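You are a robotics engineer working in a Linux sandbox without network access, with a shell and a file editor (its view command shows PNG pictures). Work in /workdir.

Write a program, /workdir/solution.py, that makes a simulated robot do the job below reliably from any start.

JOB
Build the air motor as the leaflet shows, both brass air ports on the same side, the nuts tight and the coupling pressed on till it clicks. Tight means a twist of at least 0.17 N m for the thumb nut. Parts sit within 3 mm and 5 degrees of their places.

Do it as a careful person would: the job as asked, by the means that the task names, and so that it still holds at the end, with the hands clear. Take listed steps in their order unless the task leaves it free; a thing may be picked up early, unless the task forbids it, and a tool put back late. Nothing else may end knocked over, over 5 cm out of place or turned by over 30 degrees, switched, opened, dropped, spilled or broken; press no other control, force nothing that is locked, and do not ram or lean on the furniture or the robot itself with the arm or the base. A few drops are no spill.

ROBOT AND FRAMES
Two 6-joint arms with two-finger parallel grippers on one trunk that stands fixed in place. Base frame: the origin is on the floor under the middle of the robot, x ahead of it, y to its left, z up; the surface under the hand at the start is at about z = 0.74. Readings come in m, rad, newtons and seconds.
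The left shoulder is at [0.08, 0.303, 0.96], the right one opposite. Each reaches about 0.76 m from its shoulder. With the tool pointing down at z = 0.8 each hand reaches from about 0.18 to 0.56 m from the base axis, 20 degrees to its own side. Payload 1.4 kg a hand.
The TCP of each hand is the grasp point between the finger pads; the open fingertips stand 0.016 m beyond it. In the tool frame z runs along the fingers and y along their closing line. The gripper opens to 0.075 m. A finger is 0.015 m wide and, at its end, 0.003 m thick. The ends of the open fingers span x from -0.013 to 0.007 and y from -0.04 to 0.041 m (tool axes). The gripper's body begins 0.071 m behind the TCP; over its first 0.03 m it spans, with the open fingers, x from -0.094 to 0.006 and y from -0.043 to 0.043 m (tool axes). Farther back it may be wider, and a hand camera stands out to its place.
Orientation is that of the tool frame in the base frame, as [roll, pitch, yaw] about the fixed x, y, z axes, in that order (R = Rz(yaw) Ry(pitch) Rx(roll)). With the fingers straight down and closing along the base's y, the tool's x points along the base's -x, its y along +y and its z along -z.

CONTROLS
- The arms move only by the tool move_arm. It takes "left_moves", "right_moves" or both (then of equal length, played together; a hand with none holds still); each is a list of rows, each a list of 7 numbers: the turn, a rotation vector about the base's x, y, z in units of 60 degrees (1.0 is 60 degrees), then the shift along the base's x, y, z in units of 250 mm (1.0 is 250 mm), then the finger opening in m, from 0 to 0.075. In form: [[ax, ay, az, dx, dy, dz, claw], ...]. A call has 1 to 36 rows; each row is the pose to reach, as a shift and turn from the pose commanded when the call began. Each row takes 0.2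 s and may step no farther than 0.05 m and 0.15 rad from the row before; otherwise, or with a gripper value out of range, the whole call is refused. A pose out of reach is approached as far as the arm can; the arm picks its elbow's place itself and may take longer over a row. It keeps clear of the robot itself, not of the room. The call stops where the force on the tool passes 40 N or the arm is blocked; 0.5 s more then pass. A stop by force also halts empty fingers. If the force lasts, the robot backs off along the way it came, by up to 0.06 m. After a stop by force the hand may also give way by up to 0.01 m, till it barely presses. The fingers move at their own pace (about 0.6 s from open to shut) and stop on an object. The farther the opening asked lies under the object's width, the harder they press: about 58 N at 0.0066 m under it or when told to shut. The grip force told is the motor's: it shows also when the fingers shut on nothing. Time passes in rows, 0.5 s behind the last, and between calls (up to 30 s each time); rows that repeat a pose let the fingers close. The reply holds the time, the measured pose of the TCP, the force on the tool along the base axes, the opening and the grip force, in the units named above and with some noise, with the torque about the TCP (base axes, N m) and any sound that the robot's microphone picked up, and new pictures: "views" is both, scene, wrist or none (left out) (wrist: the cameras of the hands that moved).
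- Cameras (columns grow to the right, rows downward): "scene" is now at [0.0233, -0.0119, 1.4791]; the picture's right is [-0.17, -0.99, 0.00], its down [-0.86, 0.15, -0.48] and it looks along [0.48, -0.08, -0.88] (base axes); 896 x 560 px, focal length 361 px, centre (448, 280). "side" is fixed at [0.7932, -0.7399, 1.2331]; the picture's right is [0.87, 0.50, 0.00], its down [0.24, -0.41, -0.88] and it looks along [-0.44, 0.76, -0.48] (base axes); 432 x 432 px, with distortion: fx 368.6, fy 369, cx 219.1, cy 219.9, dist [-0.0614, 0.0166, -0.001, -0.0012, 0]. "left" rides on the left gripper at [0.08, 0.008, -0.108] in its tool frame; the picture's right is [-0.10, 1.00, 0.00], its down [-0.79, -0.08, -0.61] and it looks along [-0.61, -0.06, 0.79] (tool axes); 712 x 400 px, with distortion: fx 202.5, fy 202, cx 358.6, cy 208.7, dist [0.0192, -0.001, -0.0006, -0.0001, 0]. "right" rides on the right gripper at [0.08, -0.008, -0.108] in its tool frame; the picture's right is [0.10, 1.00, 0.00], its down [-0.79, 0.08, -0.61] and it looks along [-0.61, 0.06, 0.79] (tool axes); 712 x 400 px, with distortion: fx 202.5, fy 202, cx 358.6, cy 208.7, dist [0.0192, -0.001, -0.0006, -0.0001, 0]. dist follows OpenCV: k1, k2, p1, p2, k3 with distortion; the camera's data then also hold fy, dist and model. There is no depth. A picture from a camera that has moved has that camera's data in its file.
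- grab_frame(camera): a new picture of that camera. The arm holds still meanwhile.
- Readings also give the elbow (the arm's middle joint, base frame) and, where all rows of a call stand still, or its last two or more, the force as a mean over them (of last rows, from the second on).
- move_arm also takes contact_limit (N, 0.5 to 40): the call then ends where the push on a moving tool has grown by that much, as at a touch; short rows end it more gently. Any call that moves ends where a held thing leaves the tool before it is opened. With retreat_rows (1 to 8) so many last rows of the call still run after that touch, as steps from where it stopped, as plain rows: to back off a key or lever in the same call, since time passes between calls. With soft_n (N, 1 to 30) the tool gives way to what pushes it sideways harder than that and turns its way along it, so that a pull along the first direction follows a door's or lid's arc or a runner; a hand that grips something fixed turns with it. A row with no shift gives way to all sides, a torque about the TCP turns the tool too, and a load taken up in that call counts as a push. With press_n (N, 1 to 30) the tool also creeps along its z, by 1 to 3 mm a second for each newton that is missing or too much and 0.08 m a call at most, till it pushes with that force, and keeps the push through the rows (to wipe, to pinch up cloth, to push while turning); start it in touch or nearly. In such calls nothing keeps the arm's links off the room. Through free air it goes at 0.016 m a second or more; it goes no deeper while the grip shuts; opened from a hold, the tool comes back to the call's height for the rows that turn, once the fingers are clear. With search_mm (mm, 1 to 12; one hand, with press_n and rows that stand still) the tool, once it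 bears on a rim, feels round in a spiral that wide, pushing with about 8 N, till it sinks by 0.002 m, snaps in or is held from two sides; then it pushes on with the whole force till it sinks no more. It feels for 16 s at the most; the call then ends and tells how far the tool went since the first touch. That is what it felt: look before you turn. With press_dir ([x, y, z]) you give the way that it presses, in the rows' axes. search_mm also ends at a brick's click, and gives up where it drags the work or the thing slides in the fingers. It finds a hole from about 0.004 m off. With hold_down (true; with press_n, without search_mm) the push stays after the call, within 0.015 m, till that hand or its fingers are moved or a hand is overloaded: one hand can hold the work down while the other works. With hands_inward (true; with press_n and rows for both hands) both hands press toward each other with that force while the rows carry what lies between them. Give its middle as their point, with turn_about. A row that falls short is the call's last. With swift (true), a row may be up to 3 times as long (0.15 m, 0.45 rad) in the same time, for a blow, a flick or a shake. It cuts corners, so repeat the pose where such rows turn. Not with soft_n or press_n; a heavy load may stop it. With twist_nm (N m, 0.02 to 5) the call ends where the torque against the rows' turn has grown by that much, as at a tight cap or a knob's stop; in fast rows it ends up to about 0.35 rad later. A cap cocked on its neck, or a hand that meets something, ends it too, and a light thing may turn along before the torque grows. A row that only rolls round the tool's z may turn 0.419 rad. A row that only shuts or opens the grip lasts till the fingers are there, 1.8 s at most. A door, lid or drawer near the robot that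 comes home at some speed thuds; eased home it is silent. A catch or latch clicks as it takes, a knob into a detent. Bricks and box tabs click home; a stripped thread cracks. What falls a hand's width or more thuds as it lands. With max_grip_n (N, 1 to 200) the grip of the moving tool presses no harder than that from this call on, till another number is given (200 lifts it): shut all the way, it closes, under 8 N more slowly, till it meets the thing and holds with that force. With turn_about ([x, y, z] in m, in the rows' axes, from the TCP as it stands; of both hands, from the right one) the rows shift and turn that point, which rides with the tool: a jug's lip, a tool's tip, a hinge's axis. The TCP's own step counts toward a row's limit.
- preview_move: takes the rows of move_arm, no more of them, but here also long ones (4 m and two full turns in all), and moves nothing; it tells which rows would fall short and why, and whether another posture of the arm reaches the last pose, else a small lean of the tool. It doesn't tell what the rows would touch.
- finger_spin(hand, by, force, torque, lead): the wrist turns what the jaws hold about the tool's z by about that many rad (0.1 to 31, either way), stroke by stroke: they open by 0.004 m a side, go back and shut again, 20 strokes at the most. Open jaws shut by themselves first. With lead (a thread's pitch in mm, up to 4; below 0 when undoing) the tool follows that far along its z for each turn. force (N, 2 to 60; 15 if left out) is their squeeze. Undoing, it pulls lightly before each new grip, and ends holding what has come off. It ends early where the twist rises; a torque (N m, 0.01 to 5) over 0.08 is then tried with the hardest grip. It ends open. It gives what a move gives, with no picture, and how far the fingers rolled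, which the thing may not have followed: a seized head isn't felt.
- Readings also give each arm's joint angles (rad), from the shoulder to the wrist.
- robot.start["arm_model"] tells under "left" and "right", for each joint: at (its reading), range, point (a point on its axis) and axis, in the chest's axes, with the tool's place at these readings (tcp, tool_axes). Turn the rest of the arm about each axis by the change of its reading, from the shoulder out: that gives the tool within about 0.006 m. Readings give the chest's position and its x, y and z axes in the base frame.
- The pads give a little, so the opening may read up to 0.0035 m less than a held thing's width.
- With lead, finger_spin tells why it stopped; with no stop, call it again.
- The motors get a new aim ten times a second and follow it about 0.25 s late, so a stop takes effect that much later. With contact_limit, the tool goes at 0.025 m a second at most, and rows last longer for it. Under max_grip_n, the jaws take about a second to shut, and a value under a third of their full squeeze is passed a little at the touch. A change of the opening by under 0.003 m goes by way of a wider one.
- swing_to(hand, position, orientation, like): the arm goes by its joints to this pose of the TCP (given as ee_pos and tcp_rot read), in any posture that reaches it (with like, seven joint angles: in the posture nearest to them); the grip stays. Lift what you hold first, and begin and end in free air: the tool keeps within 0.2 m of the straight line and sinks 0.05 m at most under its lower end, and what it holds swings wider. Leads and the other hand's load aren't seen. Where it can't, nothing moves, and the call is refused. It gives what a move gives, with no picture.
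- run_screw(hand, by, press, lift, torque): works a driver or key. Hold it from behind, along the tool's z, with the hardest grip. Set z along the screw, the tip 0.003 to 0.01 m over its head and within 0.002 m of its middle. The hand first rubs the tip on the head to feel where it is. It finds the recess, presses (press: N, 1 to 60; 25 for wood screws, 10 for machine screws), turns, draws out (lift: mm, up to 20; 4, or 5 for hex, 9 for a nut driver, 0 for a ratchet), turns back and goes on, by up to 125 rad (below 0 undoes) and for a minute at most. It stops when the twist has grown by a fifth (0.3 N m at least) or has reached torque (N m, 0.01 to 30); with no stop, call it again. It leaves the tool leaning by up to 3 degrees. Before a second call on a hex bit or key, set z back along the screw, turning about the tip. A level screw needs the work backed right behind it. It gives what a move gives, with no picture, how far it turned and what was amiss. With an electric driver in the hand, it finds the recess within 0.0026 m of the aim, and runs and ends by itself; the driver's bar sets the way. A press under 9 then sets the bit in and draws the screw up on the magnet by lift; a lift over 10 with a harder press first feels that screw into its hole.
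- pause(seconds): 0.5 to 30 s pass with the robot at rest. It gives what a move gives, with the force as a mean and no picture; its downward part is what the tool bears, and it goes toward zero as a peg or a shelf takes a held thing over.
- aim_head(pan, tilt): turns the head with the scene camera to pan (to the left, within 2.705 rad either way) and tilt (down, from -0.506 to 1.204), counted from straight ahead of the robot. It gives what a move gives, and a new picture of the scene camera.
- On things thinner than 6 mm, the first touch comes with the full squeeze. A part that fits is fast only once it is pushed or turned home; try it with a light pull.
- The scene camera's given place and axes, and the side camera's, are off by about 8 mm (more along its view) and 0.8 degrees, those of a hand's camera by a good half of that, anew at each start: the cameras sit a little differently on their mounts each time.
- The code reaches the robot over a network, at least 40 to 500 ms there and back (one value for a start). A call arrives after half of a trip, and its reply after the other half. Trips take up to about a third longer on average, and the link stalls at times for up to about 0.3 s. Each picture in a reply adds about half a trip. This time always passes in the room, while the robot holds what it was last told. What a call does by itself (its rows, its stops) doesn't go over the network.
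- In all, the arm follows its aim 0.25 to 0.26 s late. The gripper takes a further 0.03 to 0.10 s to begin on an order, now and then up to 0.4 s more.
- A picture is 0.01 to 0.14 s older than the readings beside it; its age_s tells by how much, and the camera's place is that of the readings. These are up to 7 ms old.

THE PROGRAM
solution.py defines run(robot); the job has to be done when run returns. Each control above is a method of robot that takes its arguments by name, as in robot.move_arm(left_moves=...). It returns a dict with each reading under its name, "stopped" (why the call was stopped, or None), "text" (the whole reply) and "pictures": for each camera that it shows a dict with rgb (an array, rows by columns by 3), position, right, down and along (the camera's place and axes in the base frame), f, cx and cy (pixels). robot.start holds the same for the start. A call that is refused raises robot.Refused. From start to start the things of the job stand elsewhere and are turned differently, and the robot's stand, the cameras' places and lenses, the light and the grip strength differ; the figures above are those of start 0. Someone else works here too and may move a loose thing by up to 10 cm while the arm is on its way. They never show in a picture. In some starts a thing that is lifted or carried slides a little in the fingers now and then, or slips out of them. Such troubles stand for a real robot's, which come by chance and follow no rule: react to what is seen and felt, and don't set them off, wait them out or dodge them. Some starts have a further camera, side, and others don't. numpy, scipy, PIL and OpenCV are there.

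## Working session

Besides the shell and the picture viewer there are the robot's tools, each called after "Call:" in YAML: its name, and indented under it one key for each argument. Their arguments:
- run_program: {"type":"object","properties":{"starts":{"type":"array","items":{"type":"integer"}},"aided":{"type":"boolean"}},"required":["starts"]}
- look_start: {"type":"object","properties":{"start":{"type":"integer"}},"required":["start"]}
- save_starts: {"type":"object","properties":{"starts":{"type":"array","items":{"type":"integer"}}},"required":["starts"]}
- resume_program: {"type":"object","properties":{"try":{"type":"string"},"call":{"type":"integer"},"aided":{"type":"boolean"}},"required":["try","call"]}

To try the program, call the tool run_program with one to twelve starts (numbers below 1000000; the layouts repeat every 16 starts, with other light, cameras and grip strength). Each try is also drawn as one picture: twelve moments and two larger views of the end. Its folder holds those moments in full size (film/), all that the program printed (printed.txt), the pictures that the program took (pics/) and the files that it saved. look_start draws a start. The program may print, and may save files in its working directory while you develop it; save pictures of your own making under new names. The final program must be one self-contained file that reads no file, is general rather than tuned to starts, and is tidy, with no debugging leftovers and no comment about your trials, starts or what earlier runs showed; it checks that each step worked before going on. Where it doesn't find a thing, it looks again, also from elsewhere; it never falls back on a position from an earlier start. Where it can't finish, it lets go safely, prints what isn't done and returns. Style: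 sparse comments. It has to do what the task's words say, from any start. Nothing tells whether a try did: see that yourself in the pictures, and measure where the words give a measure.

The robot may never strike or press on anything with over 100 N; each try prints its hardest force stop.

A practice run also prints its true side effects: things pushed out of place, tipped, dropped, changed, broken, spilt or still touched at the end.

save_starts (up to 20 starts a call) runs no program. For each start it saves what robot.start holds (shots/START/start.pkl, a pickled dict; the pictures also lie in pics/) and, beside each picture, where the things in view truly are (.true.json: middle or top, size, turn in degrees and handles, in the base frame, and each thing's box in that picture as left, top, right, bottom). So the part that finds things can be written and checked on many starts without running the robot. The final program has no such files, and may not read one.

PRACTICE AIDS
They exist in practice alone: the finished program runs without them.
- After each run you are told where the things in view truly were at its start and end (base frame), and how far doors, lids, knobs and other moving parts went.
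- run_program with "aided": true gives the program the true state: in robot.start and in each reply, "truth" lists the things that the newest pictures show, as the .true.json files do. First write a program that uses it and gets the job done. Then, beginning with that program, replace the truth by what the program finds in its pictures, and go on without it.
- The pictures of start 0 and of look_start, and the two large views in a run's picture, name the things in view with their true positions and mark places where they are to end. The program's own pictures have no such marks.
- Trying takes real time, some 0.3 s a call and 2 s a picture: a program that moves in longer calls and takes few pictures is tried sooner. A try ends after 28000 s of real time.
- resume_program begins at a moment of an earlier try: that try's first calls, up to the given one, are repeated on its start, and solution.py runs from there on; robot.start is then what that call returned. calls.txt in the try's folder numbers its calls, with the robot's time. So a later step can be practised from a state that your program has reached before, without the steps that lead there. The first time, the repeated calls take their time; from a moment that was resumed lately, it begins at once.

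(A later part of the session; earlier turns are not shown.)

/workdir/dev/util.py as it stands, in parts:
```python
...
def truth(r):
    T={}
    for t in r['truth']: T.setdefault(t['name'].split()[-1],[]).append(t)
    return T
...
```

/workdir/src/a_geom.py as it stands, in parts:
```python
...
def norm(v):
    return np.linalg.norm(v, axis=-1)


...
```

```bash
cd /workdir; cat > dev/tr.py <<'E'
import json,sys,numpy as np,glob
# tr.py run name [n0 n1]: changes in the true place of things of that kind
run=glob.glob('/workdir/runs/%s'%sys.argv[1])[0]; names=sys.argv[2].split(','); n0,n1=(int(sys.argv[3]),int(sys.argv[4])) if len(sys.argv)>3 else (0,1e9)
seen=[]
for l in open(run+'/truth.jsonl'):
    n,c,L=json.loads(l)
    for name,p,yaw,tilt,z in L:
        if name not in names: continue
        key=(name,np.array(p),yaw,tilt)
        if not any(k[0]==name and np.linalg.norm(k[1]-p)<0.0019 and abs((k[2]-yaw+180)%360-180)<(2 if name in('base','cylinder','plate','rotor') else 400) and abs((k[3] or 0)-(tilt or 0))<2 for k in seen[-8:]):
            seen.append(key)
            if n0<=n<=n1: print(n,c,name,np.round(np.array(p)*1e3),'yaw',yaw,'tilt',tilt,'z',np.round(np.array(z)*1e3-740))
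E
python3 dev/tr.py 033_start16 base,cylinder,rotor 140 320;  awk '$1>=203 && $1<=320' runs/033_start16/dev.log | cut -c1-215
```

```text
158 278.8 cylinder [491.  -8. 760.] yaw -147.0 tilt 0 z [ 0. 40.]
159 280.2 cylinder [492.  -8. 779.] yaw -147.0 tilt 0 z [18. 59.]
159 280.2 rotor [643. 226. 779.] yaw -76.0 tilt 0 z [ 0. 77.]
160 280.2 cylinder [490.  -8. 777.] yaw -147.0 tilt 1 z [17. 58.]
161 286.5 base [326.  10. 781.] yaw 106.0 tilt 0 z [ 0. 82.]
161 286.5 cylinder [346.  14. 838.] yaw 90.0 tilt 1 z [ 78. 119.]
162 287.7 cylinder [346.  -2. 862.] yaw 89.0 tilt 2 z [100. 143.]
164 290.7 cylinder [327.   4. 865.] yaw 98.0 tilt 1 z [104. 146.]
165 291.8 cylinder [326.   4. 860.] yaw 98.0 tilt 2 z [ 98. 141.]
166 293.2 cylinder [324.   8. 849.] yaw 98.0 tilt 2 z [ 87. 130.]
168 295.7 cylinder [325.   9. 842.] yaw 105.0 tilt 1 z [ 81. 124.]
168 295.7 rotor [643. 226. 779.] yaw -76.0 tilt 0 z [ 0. 77.]
170 299.3 cylinder [327.   7. 843.] yaw 105.0 tilt 2 z [ 82. 125.]
171 304.1 base [326.  10. 781.] yaw 106.0 tilt 0 z [ 0. 82.]
171 304.1 cylinder [326.  12. 842.] yaw 105.0 tilt 1 z [ 81. 123.]
173 310.1 cylinder [327.   5. 865.] yaw 105.0 tilt 1 z [104. 146.]
174 311.2 cylinder [328.   3. 862.] yaw 105.0 tilt 2 z [100. 143.]
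175 312.6 cylinder [324.   8. 846.] yaw 105.0 tilt 1 z [ 85. 128.]
179 317.7 cylinder [325.   9. 848.] yaw 105.0 tilt 2 z [ 87. 129.]
181 320.1 cylinder [326.   9. 846.] yaw 105.0 tilt 2 z [ 85. 128.]
181 320.1 rotor [643. 226. 779.] yaw -76.0 tilt 0 z [ 0. 77.]
182 321.3 cylinder [326.   9. 844.] yaw 105.0 tilt 2 z [ 83. 126.]
183 323.8 base [326.  10. 781.] yaw 106.0 tilt 0 z [ 0. 82.]
183 323.8 cylinder [327.   7. 844.] yaw 105.0 tilt 2 z [ 82. 125.]
184 328.7 cylinder [326.  13. 842.] yaw 105.0 tilt 1 z [ 82. 123.]
185 333.5 cylinder [326.  11. 841.] yaw 105.0 tilt 1 z [ 80. 122.]
186 334.6 cylinder [327.   6. 865.] yaw 105.0 tilt 1 z [104. 146.]
187 335.8 cylinder [328.   5. 861.] yaw 105.0 tilt 2 z [100. 142.]
188 337.2 cylinder [325.   8. 849.] yaw 105.0 tilt 2 z [ 87. 130.]
188 337.2 rotor [643. 226. 779.] yaw -76.0 tilt 0 z [ 0. 77.]
194 344.7 cylinder [326.   9. 846.] yaw 105.0 tilt 2 z [ 85. 128.]
195 345.9 base [326.  10. 781.] yaw 106.0 tilt 0 z [ 0. 82.]
195 345.9 cylinder [326.  10. 844.] yaw 105.0 tilt 2 z [ 83. 125.]
196 348.5 cylinder [327.   8. 843.] yaw 105.0 tilt 2 z [ 81. 125.]
197 353.3 cylinder [325.  13. 842.] yaw 105.0 tilt 1 z [ 82. 123.]
198 358.1 cylinder [326.  11. 841.] yaw 104.0 tilt 1 z [ 81. 122.]
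199 359.8 cylinder [326.   6. 874.] yaw 105.0 tilt 2 z [113. 156.]
200 364.5 cylinder [360. 193. 797.] yaw -166.0 tilt 1 z [37. 78.]
200 364.5 rotor [643. 226. 779.] yaw -76.0 tilt 0 z [ 0. 77.]
201 365.7 cylinder [362. 203. 786.] yaw -165.0 tilt 1 z [26. 67.]
202 365.7 base [326.  10. 781.] yaw 106.0 tilt 0 z [ 0. 82.]
203 367.9 cylinder [362. 204. 777.] yaw -165.0 tilt 1 z [16. 57.]
204 369.1 cylinder [362. 204. 767.] yaw -165.0 tilt 1 z [ 6. 47.]
206 371.4 cylinder [362. 204. 762.] yaw -165.0 tilt 1 z [ 1. 43.]
207 372.6 cylinder [361. 204. 760.] yaw -165.0 tilt 1 z [ 0. 41.]
223 397.4 cylinder [362. 206. 760.] yaw -165.0 tilt 0 z [ 0. 40.]
224 398.8 cylinder [362. 207. 780.] yaw -165.0 tilt 0 z [20. 60.]
224 398.8 rotor [643. 226. 779.] yaw -76.0 tilt 0 z [ 0. 77.]
226 404.4 cylinder [330.  13. 859.] yaw 106.0 tilt 1 z [ 98. 139.]
227 404.4 base [326.  10. 781.] yaw 106.0 tilt 0 z [ 0. 82.]
228 406.9 cylinder [330.  11. 858.] yaw 106.0 tilt 1 z [ 97. 139.]
229 408.1 cylinder [329.  12. 849.] yaw 106.0 tilt 1 z [ 88. 129.]
230 409.3 cylinder [327.  10. 847.] yaw 106.0 tilt 1 z [ 86. 127.]
232 411.7 cylinder [327.  11. 845.] yaw 106.0 tilt 1 z [ 84. 126.]
233 412.9 cylinder [327.  10. 843.] yaw 106.0 tilt 1 z [ 82. 123.]
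234 414.4 cylinder [326.  10. 836.] yaw 106.0 tilt 1 z [ 75. 117.]
234 414.4 rotor [643. 226. 779.] yaw -76.0 tilt 0 z [ 0. 77.]
235 416.4 cylinder [326.  10. 825.] yaw 106.0 tilt 1 z [ 64. 106.]
236 418.4 base [326.  10. 781.] yaw 106.0 tilt 0 z [ 0. 82.]
236 418.4 cylinder [326.  10. 812.] yaw 106.0 tilt 1 z [51. 93.]
237 420.4 cylinder [326.  10. 800.] yaw 106.0 tilt 1 z [39. 81.]
238 422.3 cylinder [326.  10. 788.] yaw 106.0 tilt 1 z [27. 69.]
239 424.1 cylinder [326.  10. 782.] yaw 106.0 tilt 1 z [21. 62.]
240 425.7 cylinder [326.  10. 777.] yaw 106.0 tilt 1 z [16. 57.]
246 435.0 base [384.  24. 781.] yaw 123.0 tilt 0 z [ 0. 82.]
246 435.0 cylinder [384.  25. 776.] yaw 123.0 tilt 0 z [16. 56.]
246 435.0 rotor [643. 226. 779.] yaw -76.0 tilt 0 z [ 0. 77.]
262 462.9 rotor [633. 226. 795.] yaw -76.0 tilt 2 z [16. 95.]
264 468.2 rotor [353. 201. 801.] yaw -90.0 tilt 2 z [ 22. 101.]
265 469.4 rotor [361. 200. 803.] yaw -91.0 tilt 0 z [ 24. 101.]
267 471.6 rotor [363. 200. 795.] yaw -91.0 tilt 0 z [17. 94.]
268 472.8 rotor [362. 201. 785.] yaw -91.0 tilt 0 z [ 7. 84.]
270 474.9 rotor [362. 201. 779.] yaw -91.0 tilt 0 z [ 1. 78.]
271 476.1 base [384.  24. 781.] yaw 123.0 tilt 0 z [ 0. 82.]
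271 476.1 cylinder [384.  25. 776.] yaw 123.0 tilt 0 z [16. 56.]
287 496.9 rotor [366. 201. 800.] yaw -90.0 tilt 0 z [21. 99.]
289 501.2 rotor [328.   7. 870.] yaw -75.0 tilt 0 z [ 91. 168.]
291 504.0 rotor [330.   6. 890.] yaw -75.0 tilt 0 z [111. 188.]
292 507.2 rotor [367. 200. 803.] yaw -90.0 tilt 0 z [ 25. 102.]
294 509.4 rotor [368. 200. 795.] yaw -90.0 tilt 1 z [16. 93.]
295 510.5 rotor [367. 200. 784.] yaw -90.0 tilt 0 z [ 5. 82.]
297 512.6 rotor [365. 201. 779.] yaw -90.0 tilt 0 z [ 0. 78.]
298 513.7 base [384.  24. 781.] yaw 123.0 tilt 0 z [ 0. 82.]
298 513.7 cylinder [384.  25. 776.] yaw 123.0 tilt 0 z [16. 56.]
315 539.3 rotor [368. 200. 798.] yaw -90.0 tilt 1 z [19. 97.]
317 543.3 rotor [328.   9. 870.] yaw -74.0 tilt 0 z [ 91. 168.]
 205  369.1   look l 1.1s cyli* 0.72/0.93/0 base 0.81/0.41/1 coup 0.86/0.67/0 bear 0.72/0.29/1  | dcyl [-0.0, 0.0, -0.0, 0.0, 0.0, -0.0] Ecy[-1.1, -1.5, -1.3] z6-47 t1 y-0
 207  372.6   set down [0.4, -1.1, 0.8] read-cmd [0.5, 1.8, 0.4] F [-1.1, 0.2, 3.2] Tq [-0.02, 0.07, 0.02] gap 0.0536
 211  375.9   look l 0.8s cyli* 0.85/0.92/1 base 0.81/0.48/2 coup 0.83/0.66/0 bear 0.69/0.31/0  | dcyl [0.2, -0.8, -0.4, 0.1, -0.1, 0.0] Ecy[-1.9, -0.3, -0.0] z0-40 y-0
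 213  381.3   look h 2.2s plat* 0.89/0.90/0 cyli* 0.94/0.70/3 bear* 0.83/0.54/0 bear 0.79/0.48/1 base* 0.88/0.59/0 coup* 0.91/0.46/0 nut* 0.92/0.69/0 nut* 0.88/0.68/0 roto* 0.78/0.41/0 vane 0.87/0.25/0 bear 0.89/0.6
 213  381.3 PICK cylinder left 0.63 [358.8, 202.5, 772.0] yaw 162.0 lean 180.0 [322.1, 8.5, 788.1] yaw 72.7 lean 179.9
 215  386.7   look l 0.8s cyli* 0.81/0.70/2 base 0.83/0.49/1 coup 0.85/0.62/0 bear 0.73/0.34/1  | dcyl [1.0, -0.2, -0.2, 0.0, -0.1, 0.0] Ecy[-2.8, -0.1, -0.0] z0-40 y-0
 218  390.4   look l 1.9s cyli* 0.76/0.80/2 base 0.83/0.46/1 coup 0.84/0.65/0 bear 0.69/0.30/0  | dcyl [-0.1, -0.1, -0.4, 0.0, 0.0, -0.1] Ecy[-2.8, -0.2, -0.0] z0-40 y-0
 220  393.8   at grip [-0.9, -0.7, 0.1]
 222  394.8   look l 1.2s cyli* 0.73/0.84/6 base 0.83/0.45/3 coup 0.84/0.66/0 bear 0.68/0.28/1  | dcyl [-0.5, -0.4, -0.2, -0.0, 0.0, 0.1] Ecy[-2.8, -0.3, -0.0] z0-40 y-0
 223  397.4   closed cylinder 0.0534
 225  398.8   look l 0.8s cyli* 0.76/0.79/2 base 0.84/0.46/2 coup 0.84/0.64/0 bear 0.67/0.30/1  | dcyl [0.4, -0.2, -0.1, 0.3, 0.0, 0.1] Ecy[-2.5, -1.2, -0.0] z20-60 y0
 227  404.4   look l 1.1s cyli* 0.82/0.83/0 nut 0.88/0.82/2 nut 0.87/0.72/1 coup 0.84/0.58/1 base* 0.83/0.38/0  | dcyl [0.0, -0.0, 0.0, -0.0, -0.0, 0.1] Ecy[-2.5, -1.4, 0.7] z98-139 t1 y0 Eba[-2.7, -1.3, 0.1] z0-82 
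 231  409.3   look l 0.8s cyli* 0.81/0.83/0 nut 0.88/0.84/1 nut 0.86/0.73/0 coup 0.86/0.57/1 base* 0.81/0.37/0  | dcyl [0.0, 0.0, -0.0, 0.0, -0.0, 0.0] Ecy[-2.6, -1.3, 0.4] z86-127 t1 y-0 Eba[-2.7, -1.3, 0.1] z0-82 
 233  412.9   lined up [-0.3, 0.6, 0.9] read-cmd [0.8, 1.4, -3.8] F [-0.4, 0.8, -1.1] Tq [0.06, 0.06, -0.02] gap 0.0534
 234  414.4   lower cylinder 60.0 [-0.6, -0.0, 60.3] read-cmd [0.5, 1.6, -3.1] F [0.7, 0.5, -0.5] Tq [0.03, 0.05, -0.02] gap 0.0534
 235  416.4   lower cylinder 48.0 [-0.8, -0.2, 48.7] read-cmd [0.6, 1.6, -2.7] F [-0.1, 0.3, -0.5] Tq [0.03, 0.05, 0.0] gap 0.0534
 236  418.4   lower cylinder 36.0 [-0.9, -0.2, 36.1] read-cmd [0.5, 1.6, -3.3] F [0.2, 1.0, -0.5] Tq [0.04, 0.04, 0.03] gap 0.0534
 237  420.4   lower cylinder 24.0 [-1.1, -0.5, 23.9] read-cmd [0.8, 1.6, -3.4] F [-1.2, 0.0, -1.1] Tq [0.01, 0.01, -0.01] gap 0.0534
 238  422.3   lower cylinder 12.0 [-1.1, -0.5, 11.8] read-cmd [0.8, 1.5, -3.5] F [0.4, 0.7, 1.0] Tq [0.03, 0.04, -0.01] gap 0.0534
 239  424.1   lower cylinder 4.0 [-1.6, 0.1, 5.4] read-cmd [0.3, 1.0, -1.8] F [-1.1, 0.9, -1.1] Tq [0.03, 0.04, -0.04] gap 0.0534
 240  425.7   lower cylinder 0.0 [-1.3, -0.3, 0.3] read-cmd [0.5, 1.5, -3.0] F [0.3, 0.5, -0.2] Tq [0.02, 0.06, -0.03] gap 0.0534
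 241  426.8   home [0.3, 0.6, -0.1] read-cmd [7.4, -2.4, 7.8] F [0.3, -0.2, 4.4] Tq [0.06, 0.04, -0.02] gap 0.0534
 245  430.1   look l 0.7s cyli* 0.80/0.80/2 nut 0.87/0.74/2 coup 0.86/0.55/0 nut 0.88/0.83/0 base* 0.70/0.07/2  | dcyl [-1.4, -0.2, -0.3, 0.3, 0.4, 0.0] Ecy[-2.5, -2.1, 0.1] z16-56 y1 Eba[-2.4, -1.6, 0.1] z0-82 y-0
 245  430.1 INSPECT cylinder True [-0.5, 0.3, 0.1] yaw -0.1 lean 0.4
 245  430.1 CHECKPOINT 245 after the cylinder
 245  430.1 STEP the rotor
 245  430.1 RELAY
 245  430.1 PICK rotor left 1.06 [634.7, 226.8, 809.8] yaw 175.6 lean 141.8 [354.2, 203.3, 810.1] yaw 150.0 lean 142.0
 246  435.0   <move_arm> ['stopped in row 7 (left hand): the held thing left the tool; the commanded pose is now the measured one']
 246  435.0 TROUBLE the left arm was stopped: stopped in row 7 (left hand): the held thing left the tool; the commanded pose is now the measured one
 246  435.0 CHECKPOINT 246 trouble
 251  443.1   look h 1.5s plat* 0.90/0.90/0 bear* 0.83/0.54/0 coup* 0.91/0.46/0 nut* 0.92/0.68/0 nut* 0.88/0.69/0 roto* 0.78/0.42/0 vane 0.87/0.25/0 vane* 0.90/0.43/0 vane* 0.87/0.46/0 vane* 0.90/0.40/0 vane* 0.88/0
 251  443.1 RELAY
 251  443.1 PICK rotor left 1.06 [634.7, 226.8, 809.8] yaw 175.6 lean 141.8 [354.2, 203.3, 810.1] yaw 150.0 lean 142.0
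 253  452.1   MOVED rotor rotor [0.5, 1.6, -1.0, 0.1, -0.0, -9.9] 0.90 > 0.74
 253  452.1   look l 0.4s roto* 0.72/0.37/2  | drot [0.2, 1.6, -0.8, 0.0, 0.0, -10.0] Ero[-1.7, 1.6, -0.6] z0-77 y2
 256  455.6   look l 0.4s roto* 0.74/0.28/1 nut 0.86/0.78/0  | drot [-0.1, 0.7, 0.1, -0.0, -0.1, -0.1] Ero[-2.3, 1.7, -0.6] z0-77 y1
 258  458.7   at grip [-0.5, 0.3, -1.0]
 260  459.7   look l 0.4s roto* 0.69/0.24/9 nut 0.86/0.78/1  | drot [-0.7, -1.1, 0.3, -0.0, 0.0, -0.2] Ero[-2.5, 1.6, -0.6] z0-77 y1
 261  461.4   closed rotor 0.0093
 263  462.9   look l 1.0s bear 0.75/0.47/1 nut 0.87/0.77/0 roto* 0.67/0.24/0 nut 0.83/0.73/0  | drot [0.2, 0.2, 0.0, 0.2, -0.1, -0.0] Ero[-1.4, -0.9, 0.4] z16-95 t2 y1
 266  469.4   look l 1.1s plat 0.87/0.69/2 bear 0.60/0.20/0 roto* 0.75/0.06/0  | drot [0.1, -0.1, -0.1, -0.0, -0.1, 0.0] Ero[-2.3, -1.3, -0.3] z24-101 y1
 269  472.8   look l 0.8s plat 0.83/0.69/0 bear 0.76/0.16/0 roto* 0.68/0.06/0  | drot [-0.0, 0.0, 0.0, -0.0, -0.0, 0.0] Ero[-1.8, -1.8, 0.1] z7-84 y1
 271  476.1   set down [-0.2, 0.2, 0.7] read-cmd [0.3, -0.7, 1.3] F [-2.0, -0.5, 4.6] Tq [0.08, 0.17, -0.02] gap 0.0093
 275  479.6   look l 0.5s roto* 0.73/0.15/0 plat 0.86/0.70/0  | drot [0.1, 0.4, 0.1, -0.0, 0.0, -0.3] Ero[-2.2, -0.6, -0.4] z0-77 y0
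 275  479.6 PICK rotor left 0.74 [360.8, 200.4, 811.0] yaw 164.4 lean 180.0 [322.1, 8.1, 818.4] yaw -179.3 lean 179.9
 278  485.6   look l 0.6s roto* 0.65/0.55/2 coup 0.85/0.63/1 nut 0.85/0.58/1  | drot [-2.6, 0.1, -0.5, -0.0, 0.2, -0.1] Ero[-3.1, -0.2, -0.4] z0-77 y0
 281  489.1   look l 1.0s roto* 0.63/0.34/0 coup 0.71/0.50/1 nut 0.81/0.59/0  | drot [0.0, -0.1, -0.2, -0.0, -0.0, 0.0] Ero[-3.3, -0.2, -0.4] z0-77 y0
 283  492.5   at grip [0.1, -0.3, 0.4]
 285  493.5   look l 1.4s coup 0.71/0.46/0 roto* 0.63/0.25/1 nut 0.84/0.59/1  | drot [-0.1, 0.2, -0.1, 0.0, -0.0, -0.0] Ero[-3.4, -0.1, -0.4] z0-77 y1
 286  495.5   closed rotor 0.0091
 288  496.9   look l 0.6s coup 0.76/0.56/1 roto* 0.73/0.25/0 nut 0.82/0.58/0  | drot [0.5, -0.2, -0.1, -0.2, -0.3, -0.2] Ero[-3.2, -0.9, 0.6] z21-99 y-0
 290  501.2   look l 0.7s bear 0.80/0.48/1 plat 0.84/0.96/4 roto* 0.73/0.21/1 MISS base cylinder | drot [0.2, -0.1, 0.1, -0.2, -0.2, -0.0] Ero[-3.0, -1.6, -0.2] z91-168 y0 Eba[-60.3, -15.8, 0.1] z0-82 y-17
 290  501.2 TROUBLE the motor is not where it was
 290  501.2 CHECKPOINT 290 trouble
 293  507.2   look l 0.5s coup 0.78/0.57/1 roto* 0.73/0.25/0 nut 0.86/0.60/0  | drot [-0.0, 0.0, -0.0, -0.0, 0.0, -0.0] Ero[-3.3, -0.4, 0.6] z25-102 y0
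 296  510.5   look l 0.5s coup 0.71/0.48/0 nut 0.84/0.59/0 roto* 0.64/0.25/0  | drot [0.0, 0.0, -0.0, 0.0, -0.0, 0.0] Ero[-3.2, -0.7, -0.5] z5-82 y0
 298  513.7   set down [-1.6, 0.4, 0.1] read-cmd [4.5, -1.0, 0.4] F [1.5, 0.2, 1.0] Tq [-0.05, -0.08, -0.01] gap 0.0091
 302  517.0   look l 0.8s roto* 0.65/0.42/1 coup 0.77/0.58/0 nut 0.87/0.61/0  | drot [-0.9, 0.5, -0.4, 0.0, 0.1, -0.2] Ero[-2.6, -1.2, -0.4] z0-77 y0
 304  522.0   look h 2.0s plat* 0.89/0.90/0 bear* 0.84/0.54/0 coup* 0.91/0.45/0 roto* 0.85/0.38/0 nut* 0.92/0.68/0 nut* 0.89/0.69/0 vane 0.87/0.24/0 vane* 0.90/0.44/0 vane* 0.86/0.46/0 vane* 0.90/0.39/0 vane* 0.88/0
 304  522.0 PICK rotor left 0.74 [362.4, 199.9, 811.0] yaw 165.1 lean 180.0 [322.3, 7.8, 818.4] yaw -179.3 lean 179.9
 306  528.7   look l 0.4s roto* 0.65/0.51/0 coup 0.83/0.63/1 nut 0.83/0.58/0  | drot [-0.4, -0.0, 0.4, -0.1, 0.0, 0.0] Ero[-2.6, -1.1, -0.4] z0-77 y0
 309  532.0   look l 0.5s roto* 0.65/0.34/1 coup 0.69/0.51/1 nut 0.84/0.58/0  | drot [-0.1, 0.4, -0.3, 0.0, 0.0, 0.1] Ero[-2.7, -1.1, -0.4] z0-77 y0
 311  535.3   at grip [0.1, 0.1, -0.5]
 313  536.2   look l 0.4s coup 0.69/0.44/1 roto* 0.64/0.27/0 nut 0.82/0.61/0  | drot [-0.0, 0.1, -0.2, 0.0, -0.0, 0.1] Ero[-2.8, -1.1, -0.4] z0-77 y0
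 314  537.9   closed rotor 0.0091
 316  539.3   look l 0.4s coup 0.75/0.55/0 roto* 0.72/0.26/1 nut 0.82/0.60/0  | drot [0.6, 0.0, -0.1, 0.0, -0.4, -0.2] Ero[-2.9, -0.6, 0.5] z19-97 t1 y0
 318  543.3   look l 1.2s plat 0.85/0.96/1 bear 0.77/0.47/2 roto* 0.75/0.22/1 MISS base cylinder | drot [0.1, -0.1, 0.0, -0.1, -0.1, -0.0] Ero[-3.0, -2.1, 0.5] z91-168 y-0 Eba[-60.2, -16.0, 0.1] z0-82 y-17
 318  543.3 TROUBLE the motor is not where it was
 318  543.3 CHECKPOINT 318 trouble
 318  543.3 FAILED Traceback (most recent call last):
 318  543.3 CHECKPOINT 318 trouble
```

```bash
cd /workdir; ls; wc -l src/*; cat dev/mk.sh; cat src/a_geom.py src/b_shapes.py
```

```text
__pycache__
dev
pics
runs
shots
solution.py
src
src_old0
src_old1
start0
w
   176 src/a_geom.py
   221 src/b_shapes.py
   218 src/c_vision.py
   115 src/d_filter.py
   212 src/e_scene.py
    90 src/e_sweep.py
   213 src/f_arm.py
    82 src/g_grasp.py
   163 src/h_bench.py
   177 src/i_hands.py
   406 src/j_job.py
    17 src/k_run.py
  2090 total
#!/bin/bash
# usage: mk.sh experiment.py [resume] [upto] [tries]
cd /workdir; for f in src/[a-j]*.py dev/util.py dev/hook.py "$1"; do cat $f; echo; echo; done > solution.py
echo "RESUME='${2}' or None; UPTO=${3:-None}; TRIES=${4:-3}" >> solution.py
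python3 -m py_compile solution.py && echo built
"""Builds the air motor with two arms.

Every part is a small edge model. One Kalman filter holds the errors of both arms, the camera mounts
and the poses of all parts, and is corrected by fitting the models to the pictures.
"""
import cv2
import numpy as np
from scipy.spatial import ConvexHull
from scipy.spatial.transform import Rotation

MM = 1e-3
DEG = np.pi / 180
TABLE = 0.74
UP = np.array([0.0, 0.0, 1.0])
DOWN = np.diag([-1.0, 1.0, -1.0])


# ---------------------------------------------------------------- poses

def rot(v):
    return cv2.Rodrigues(np.asarray(v, float))[0]


def rotvec(R):
    v = np.array([R[2, 1] - R[1, 2], R[0, 2] - R[2, 0], R[1, 0] - R[0, 1]]) / 2
    c = (np.trace(R) - 1) / 2
    return v / np.sinc(np.arctan2(norm(v), c) / np.pi) if c > -0.9 else Rotation.from_matrix(R).as_rotvec()


def rx(a):
    return rot([a, 0, 0])


def ry(a):
    return rot([0, a, 0])


def rz(a):
    return rot([0, 0, a])


def pose(R=None, p=(0, 0, 0)):
    T = np.eye(4)
    T[:3, 3] = p
    if R is not None:
        T[:3, :3] = R
    return T


def inv(T):
    return pose(T[:3, :3].T, -T[:3, :3].T @ T[:3, 3])


def apply(T, P):
    return np.asarray(P) @ T[:3, :3].T + T[:3, 3]


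def shifted(T, d):
    return pose(T[:3, :3], T[:3, 3] + d)


def nudge(T, d):
    return T @ pose(rot(d[3:]), d[:3])


def twist(A, B):
    D = inv(A) @ B
    return np.r_[D[:3, 3], rotvec(D[:3, :3])]


def blend(A, B, t):
    return nudge(A, t * twist(A, B))


def adjoint(T):
    A = np.zeros((6, 6))
    A[:3, :3] = A[3:, 3:] = T[:3, :3]
    A[:3, 3:] = np.cross(T[:3, 3], T[:3, :3].T).T
    return A


def norm(v):
    return np.linalg.norm(v, axis=-1)


def unit(v):
    return v / np.maximum(norm(v), 1e-12)[..., None]


def wrap(a, period=2 * np.pi):
    return (a + period / 2) % period - period / 2


def heading(T):
    return np.arctan2(T[1, 0], T[0, 0])


def lean(T):
    return np.arccos(np.clip(T[2, 2], -1, 1))


def ramp(x, lo, hi):
    return np.clip((x - lo) / (hi - lo), 0, 1)


def spread(mm, deg):
    """Standard deviations of a pose; each argument is one number or three."""
    return np.r_[np.broadcast_to(mm, 3) * MM, np.broadcast_to(deg, 3) * DEG]


# ---------------------------------------------------------------- arm kinematics

SHOULDER = {"left": np.array([0.06, 0.3, 0.96]), "right": np.array([0.06, -0.3, 0.96])}
UPPER, FORE, WRIST, HAND = 0.264, np.array([0.245, 0, 0.06]), 0.074, np.array([0.044, 0, 0.1663])
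CRANK = np.arctan2(FORE[2], FORE[0])
Q_MIN = np.array([-2.5, -1.536, CRANK + 0.12, -1.536, -1.536, -2.059])
Q_MAX = np.array([2.5, 2.059, 3.054, 1.536, 1.536, 2.059])


def chain(side, q):
    """Tool pose, and a point on and the direction of each joint axis."""
    A = rz(q[0])
    shoulder = SHOULDER[side] + 0.02 * A[:, 0]
    elbow = shoulder + A @ ry(q[1]) @ [0, 0, UPPER]
    wrist = elbow + A @ ry(q[1] + q[2] - np.pi / 2) @ FORE
    B = A @ ry(q[1] + q[2] + q[3] - np.pi)
    centre = wrist - WRIST * B[:, 2]
    R = B @ rx(q[4]) @ rz(q[5]) @ DOWN
    points = np.array([SHOULDER[side], shoulder, elbow, wrist, centre, centre])
    axes = np.array([UP, A[:, 1], A[:, 1], A[:, 1], B[:, 0], -R[:, 2]])
    return pose(R, centre + R @ HAND), points, axes


def forward(side, q):
    return chain(side, q)[0]


def jacobian(side, q):
    T, points, axes = chain(side, q)
    return np.hstack([np.cross(axes, T[:3, 3] - points) @ T[:3, :3], axes @ T[:3, :3]]).T


def joints(side, T):
    """Joint angles for a tool pose, or None if it is too far away."""
    W = T[:3, 3] - T[:3, :3] @ HAND - SHOULDER[side]
    turn = np.arctan2(W[1], W[0])
    M = rz(-turn) @ T[:3, :3] @ DOWN
    pitch = np.arctan2(M[0, 2], M[2, 2])
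    r, z = np.hypot(W[0], W[1]) - 0.02 + WRIST * np.sin(pitch), W[2] + WRIST * np.cos(pitch)
    fore = np.hypot(FORE[0], FORE[2])
    c = (r * r + z * z - UPPER ** 2 - fore ** 2) / (2 * UPPER * fore)
    if abs(c) > 1:
        return None
    bend = np.arccos(c)
    lift = np.arctan2(r, z) - np.arctan2(fore * np.sin(bend), UPPER + fore * c)
    return np.array([turn, lift, bend + CRANK, pitch + np.pi - lift - bend - CRANK,
                     -np.arcsin(np.clip(M[1, 2], -1, 1)), np.arctan2(M[1, 0], M[1, 1])])


def slack(q):
    """How far the nearest joint is from its end; negative if out of reach."""
    return -1.0 if q is None else min((q - Q_MIN).min(), (Q_MAX - q).min())


def trunk_room(side, T):
    """How far the hand is from the space that the robot keeps free round its trunk and shoulder."""
    P, radius = apply(T, [[-0.035, 0, -0.031], [0.061, 0, -0.111]]), np.array([0.09, 0.061])
    trunk = norm(np.maximum(P[:, ::2] - [0.145, 0.825], 0))
    return (np.minimum(trunk, norm(P - SHOULDER[side]) - [0.058, 0.046]) - radius).min()


def tool_axes(yaw, tilt=0.0):
    """Fingers down, then leaning by tilt toward the heading yaw; they close across that heading."""
    return rz(yaw) @ ry(-tilt) @ DOWN


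# ---------------------------------------------------------------- edge models (sizes in mm)

def hull(discs, step=1.2):
    """Evenly spaced points and normals on the convex hull of discs (x, y, r)."""
    d = np.array(discs, float)
    a = (np.arange(721) + 0.5) * np.pi / 360
    N = np.c_[np.cos(a), np.sin(a)]
    k = (N @ d[:, :2].T + d[:, 2]).argmax(1)
    P = d[k, :2] + N * d[k, 2:]
    s = np.r_[0, np.cumsum(norm(np.diff(P, axis=0)))]
    n = max(12, int(s[-1] / step))
    t = (np.arange(n) + 0.5) * s[-1] / n
    P, N = (np.c_[np.interp(t, s, A[:, 0]), np.interp(t, s, A[:, 1])] for A in (P, N))
    return P, unit(N)


def disc(r, x=0, y=0):
    return [(x, y, r)]


def box(x0, x1, y0, y1, r=0.2):
    return [(x, y, r) for x in (x0 + r, x1 - r) for y in (y0 + r, y1 - r)]


class Solid:
    def blocks(self, P, eye):
        """Which of the lines from the points P to the eye pass through this solid."""
        d = eye - P
        length = norm(d)
        d = d / length[:, None] + 1e-9
        a, b = (self.low - P) / d, (self.high - P) / d
        t0 = np.maximum(np.minimum(a, b).max(1), 0.8 * MM)
        t1 = np.minimum(np.maximum(a, b).min(1), length - 0.03)
        hit = t1 > t0
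        if hit.any():
            t0, t1 = t0[hit, None], t1[hit, None]
            t = t0 + (t1 - t0) * np.linspace(0, 1, int((t1 - t0).max() / (1.5 * MM)) + 2)
            hit[hit] = self.inside(P[hit, None] + d[hit, None] * t[..., None]).any(1)
        return hit


class Shape(Solid):
    """Upright prisms (outline, bottom, top, edge radius) less holes, with painted rings and upright edges."""
    CELL = 0.25
    QUADRANTS = np.array([(-1, -1), (-1, 1), (1, -1), (1, 1)])

    def __init__(self, colour, solids, holes=(), rings=(), creases=(), lumps=(), period=0.0, step=1.2):
        self.colour, self.solids, self.period = colour, solids, period
        filled = [*solids, *lumps]
        rim = np.vstack([hull(p[0])[0] for p in filled])
        self.levels = np.unique([z for p in (*filled, *holes) for z in p[1:3]])
        self.low = np.r_[rim.min(0) - 1.5, self.levels[0]] * MM
        self.high = np.r_[rim.max(0) + 1.5, self.levels[-1]] * MM
        self.height, self.radius = self.high[2], norm(rim).max() * MM
        self.middle = np.array([0, 0, np.mean(max(solids, key=lambda p: p[0][0][2])[1:3]) * MM])
        self.span = np.hypot(self.radius, max(self.middle[2], self.height - self.middle[2]))
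        nx, ny = ((self.high - self.low)[:2] / MM / self.CELL).astype(int) + 1
        self.grid = np.zeros((len(self.levels) + 1, ny, nx), np.uint8)
        for value, group in ((1, filled), (0, holes)):
            for discs, z0, z1, _ in group:
                polygon = np.round((hull(discs, 0.3)[0] - self.low[:2] / MM) / self.CELL * 16).astype(np.int32)
                for i in np.nonzero((self.levels[:-1] >= z0) & (self.levels[1:] <= z1))[0]:
                    cv2.fillPoly(self.grid[i + 1], [polygon], value, shift=4)
        self.core = np.array([cv2.erode(g, np.ones((3, 3), np.uint8)) for g in self.grid])
        self.blobs = [np.array([[x, y, z] for x, y in hull(p[0], 4)[0] for z in p[1:3]]) * MM for p in solids]
        self.skin = np.vstack([self.surface(*p[:3], 2.6 * step) for p in filled]) * MM
        self.corners = self.skin[ConvexHull(self.skin).vertices]

        # Rows: point, normals of the two faces, edge radius, kind (0 hollow, 1 proud, 2 painted).
        rows = []
        for discs, z0, z1, radius in (*solids, *holes):
            P, N = hull(discs, step)
            N = np.c_[N, np.zeros(len(P))]
            for z in (z0, z1):
                X = np.c_[P, np.full(len(P), z)]
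                full = np.array([self.inside((X + 0.5 * a * N + 0.3 * b * UP) * MM, self.grid)
                                 for a, b in self.QUADRANTS]).T
                count, away = full.sum(1), -(full @ self.QUADRANTS)
                rows.append(np.c_[X * MM, N * away[:, :1], UP * away[:, 1:], (count == 1) * radius * MM,
                                  count == 1][count % 2 == 1])
        for discs, z in rings:
            rows.append([[x * MM, y * MM, z * MM, *n, 0, *UP, 0, 2] for (x, y), n in zip(*hull(discs, step))])
        for (x, y), z0, z1, a, b in creases:
            rows.append([[x * MM, y * MM, z * MM, *a, 0, *b, 0, 0.3 * MM, 1] for z in np.arange(z0 + 1, z1, 2.4)])
        self.rims = np.vstack(rows)

    @staticmethod
    def surface(discs, z0, z1, step):
        rim = hull(discs, step)[0]
        middle = rim.mean(0)
        wall = [np.c_[rim, np.full(len(rim), z)] for z in np.linspace(z0, z1, int((z1 - z0) / (1.5 * step)) + 2)]
        top = [np.c_[middle + k * (rim[::2] - middle), np.full(len(rim[::2]), z1)] for k in (0.35, 0.7)]
        return np.vstack(wall + top)

    def inside(self, P, grid=None):
        grid = self.core if grid is None else grid
        ix, iy = (np.clip(((P[..., k] - self.low[k]) / (MM * self.CELL) + 0.5).astype(int), 0, grid.shape[2 - k] - 1)
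                  for k in (0, 1))
        return grid[np.searchsorted(self.levels, P[..., 2] / MM), iy, ix] > 0

    def edges(self, eye):
        """Rows of point, tangent, outward normal and weight for the edges that face the eye."""
        X, A, B, radius, kind = np.split(self.rims, [3, 6, 9, 10], axis=1)
        a, b = (((eye - X) * N).sum(1, keepdims=True) for N in (A, B))
        contour = (kind == 1) & (a * b < 0)
        facing = np.where(kind == 1, (a > 0) | (b > 0), (b > 0) & ((a > 0) | (kind == 2)))
        out = unit(np.where(contour, A * np.abs(b) + B * np.abs(a), A + B))
        weight = facing * np.where(contour | (kind == 2), 1, np.where(kind == 1, 0.35, 0.15))
        rows = [np.hstack([X + radius * (out - A - B), np.cross(A, B), out, weight, X + 0.1 * MM * out])]
        for discs, z0, z1, _ in self.solids:
            d = np.array(discs, float)
            e = eye[:2] / MM - d[:, :2]
            if (norm(e) < d[:, 2] + 2).any():
                continue
            z = np.linspace(z0 + 1, z1 - 1, max(2, round((z1 - z0) / 1.7)))
            for sign in (-1, 1):
                angle = np.arctan2(e[:, 1], e[:, 0]) + sign * np.arccos(d[:, 2] / norm(e))
                k = (sign * wrap(angle - angle[0])).argmax() if len(d) == 1 else self.outermost(d, angle, eye)
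                n = np.array([np.cos(angle[k]), np.sin(angle[k]), 0])
                Q = (np.r_[d[k, :2], 0] + d[k, 2] * n + np.outer(z, UP)) * MM
                real = self.inside(Q - 0.4 * MM * n, self.grid) & ~self.inside(Q + 0.5 * MM * n, self.grid)
                rows.append(np.c_[Q, np.tile(np.r_[UP, n], (len(z), 1)), real, Q + 0.1 * MM * n])
        rows = np.vstack(rows)
        return rows[rows[:, 9] > 0]

    @staticmethod
    def outermost(discs, angle, eye):
        N = np.c_[np.cos(angle), np.sin(angle)]
        return (N @ discs[:, :2].T + discs[:, 2] - (N @ eye[:2] / MM)[:, None]).max(1).argmin()


def block(xs, ys, zs):
    return [(x, y, z) for x in xs for y in ys for z in zs]


class Gripper(Solid):
    """The hand in its tool frame. Finger points are (x, distance from the pad's plane, z)."""
    INNER = np.array([(6, 0, 16), (-5.8, 0.1, 15.8), (-23.9, 0.3, -6), (-49.3, 2.3, -35), (-70, 3, -58)]) * MM
    OUTER = np.array([(6, 2.9, 16), (7.2, 7, -12.2), (8.8, 18.4, -43.6), (7, 27, -58)]) * MM
    SECTIONS = [block((-6, 6), (0, 3), [16]), block((-29, 7.2), (0, 7), [-12]), block((-52, 8.5), (1, 17), [-38]),
                block((-74, 8.5), (2, 27), [-58]), block((-90, 8.5), (2, 27), [-70])]
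    FINGER = [np.array(a + b) * MM for a, b in zip(SECTIONS, SECTIONS[1:])]
    BODY = [np.array(b) * MM for b in (block((-94, 7), (-48, 48), (-66, -101)), block((-84, -4), (-40, 40), (-101, -215)),
                                       np.array(block((-13, 13), (-23, 23), (2, -25))) @ ry(37.7 * DEG) + [80, 0, -108],
                                       block((0, 75), (-16, 16), (-108, -135)))]
    FACES = [np.unique(ConvexHull(piece).equations.round(6), axis=0) for piece in FINGER + BODY]
    colour, middle, span = None, np.array([-0.04, 0, -0.07]), 0.13
    low, high = np.array([-0.097, -0.07, -0.17]), np.array([0.012, 0.07, 0.018])

    def __init__(self):
        self.gap = 0.075

    @classmethod
    def pieces(cls, gap):
        return [(p + [0, gap / 2, 0]) * [1, s, 1] for p in cls.FINGER for s in (-1, 1)] + cls.BODY

    @classmethod
    def distance(cls, P, gap, fingers=True):
        """How near the points, given in the tool frame, come to the hand."""
        P = P[(np.abs(P - [0, 0, -0.1]) < [0.125, 0.095, 0.145]).all(1)]
        if not len(P):
            return 0.03
        Q = np.c_[P[:, 0], np.abs(P[:, 1]) - gap / 2, P[:, 2]]
        return min(0.03, *(((Q if i < len(cls.FINGER) else P) @ f[:, :3].T + f[:, 3]).max(1).min()
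                           for i, f in enumerate(cls.FACES) if fingers or i >= len(cls.FINGER)))

    def inside(self, P):
        x, y, z = P[..., 0], np.abs(P[..., 1]) - self.gap / 2, P[..., 2]
        back = np.interp(-z, -self.INNER[1:, 2], self.INNER[1:, 0])
        front, thick = (np.interp(-z, -self.OUTER[:, 2], self.OUTER[:, k]) for k in (0, 1))
        finger = (z < 0.017) & (x > back - MM) & (x < front + MM) & (y > -0.8 * MM) & (y < thick + MM)
        body = (z < -0.056) & (y < np.maximum(0.029, 0.047 - self.gap / 2)) & ((z > -0.105) | (y < 0.035 - self.gap / 2))
        return finger | body

    def edges(self, eye):
        rows = []
        for sign in (-1, 1):
            for line, out in ((self.INNER, -1), (self.OUTER, 1), (np.array([self.INNER[0], self.OUTER[0]]), 0)):
                line = line * [1, sign, 1] + [0, sign * self.gap / 2, 0]
                normal = np.array([0, sign * out, 1 - abs(out)])
                if out < 0 and sign * eye[1] > self.gap / 2 - 0.006:
                    continue
                for a, b in zip(line, line[1:]):
                    for t in np.linspace(0.15, 0.85, int(np.clip(norm(b - a) / (1.5 * MM), 2, 10))):
                        p = a + t * (b - a)
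                        if p[2] > (-0.045 if out > 0 else -0.022):
                            rows.append([*p, *unit(b - a), *normal, 1 if out else 3, *p])
        return np.array(rows)


def rotor_shape():
    ways = [np.array(u) for u in ((1, 0), (0, 1), (-1, 0), (0, -1))]
    slots = [box(7, 20, -1.8, 1.8), box(-20, -7, -1.8, 1.8), box(-1.8, 1.8, 7, 20), box(-1.8, 1.8, -20, -7)]
    creases = [(17.9 * u + 1.8 * s * u[::-1], 9, 48.2, u, -s * u[::-1]) for u in ways for s in (-1, 1)]
    return Shape("metal", [(disc(4.9), 0, 9, 0.8), (disc(18), 9, 48.2, 0.5), (disc(4.9), 48.2, 77.2, 1)],
                 [(s, 9, 48.2, 0.3) for s in slots], creases=creases, period=np.pi / 2)


LEMON = [(0, 0, 27), (32, 0, 8), (-32, 0, 8)]
STUDS = (-32, 32)
SHAPES = {
    "base": Shape("metal", [(LEMON, 0, 16, 0.6), *((disc(2.9, x), 16, 82, 0.8) for x in STUDS)],
                  [(disc(13.15), 8, 16, 0.5), (disc(6), 0, 8, 0.3)], lumps=[(box(-5, 5, -30, -26), 3, 13, 0)],
                  period=2 * np.pi),
    "cylinder": Shape("green", [(LEMON, 0, 40, 0.6)],
                      [(disc(20.6, 0, 2), 0, 40, 0.5), *((disc(3.45, x), 0, 40, 0.5) for x in STUDS)],
                      lumps=[(box(-6, 6, -30, -26), 14, 26, 0)], period=2 * np.pi),
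    "plate": Shape("dark", [(LEMON, 0, 14, 0.6)],
                   [(disc(13.05), 6, 14, 0.5), (disc(5.7), 0, 6, 0.3), *((disc(3.65, x), 0, 14, 0.5) for x in STUDS)],
                   period=np.pi),
    "rotor": rotor_shape(),
    "nut": Shape("yellow", [(disc(6.9), 0, 14.2, 0.5), (disc(12.1), 14.2, 26, 0.6)], [(disc(3.1), 0, 26, 0.5)]),
    "coupling": Shape("blue", [(disc(10.9), 0, 24.4, 0.6), (disc(7.5), 24.4, 32, 0.6)]),
    "bearing": Shape("red", [(disc(12.8), 0, 8, 0.6)], [(disc(5.4), 0, 8, 0.6)], rings=[(disc(7.1), 8), (disc(11.9), 8)]),
    "vane": Shape("orange", [(box(-5.45, 5.45, -1.5, 1.5, 0.4), 0, 39, 0.4)], period=np.pi),
    "vane rack": Shape("white", [(box(-20, 20, -86, 86, 0.5), 0, 6, 0.5), (box(-11, 11, -72, 72, 0.5), 6, 18, 0.3)],
                       step=2.5, period=np.pi),
    "bearing rack": Shape("white", [(box(-25, 25, -85, 85, 0.5), 0, 16, 0.5)], [(disc(6, 0, 55), 4, 16, 0.3)],
                          lumps=[(disc(r, 0, y), z0, z1, 0) for y in (-5, -55) for r, z0, z1 in ((6, 16, 26), (4, 26, 32))],
                          step=2.5, period=2 * np.pi),
}
```

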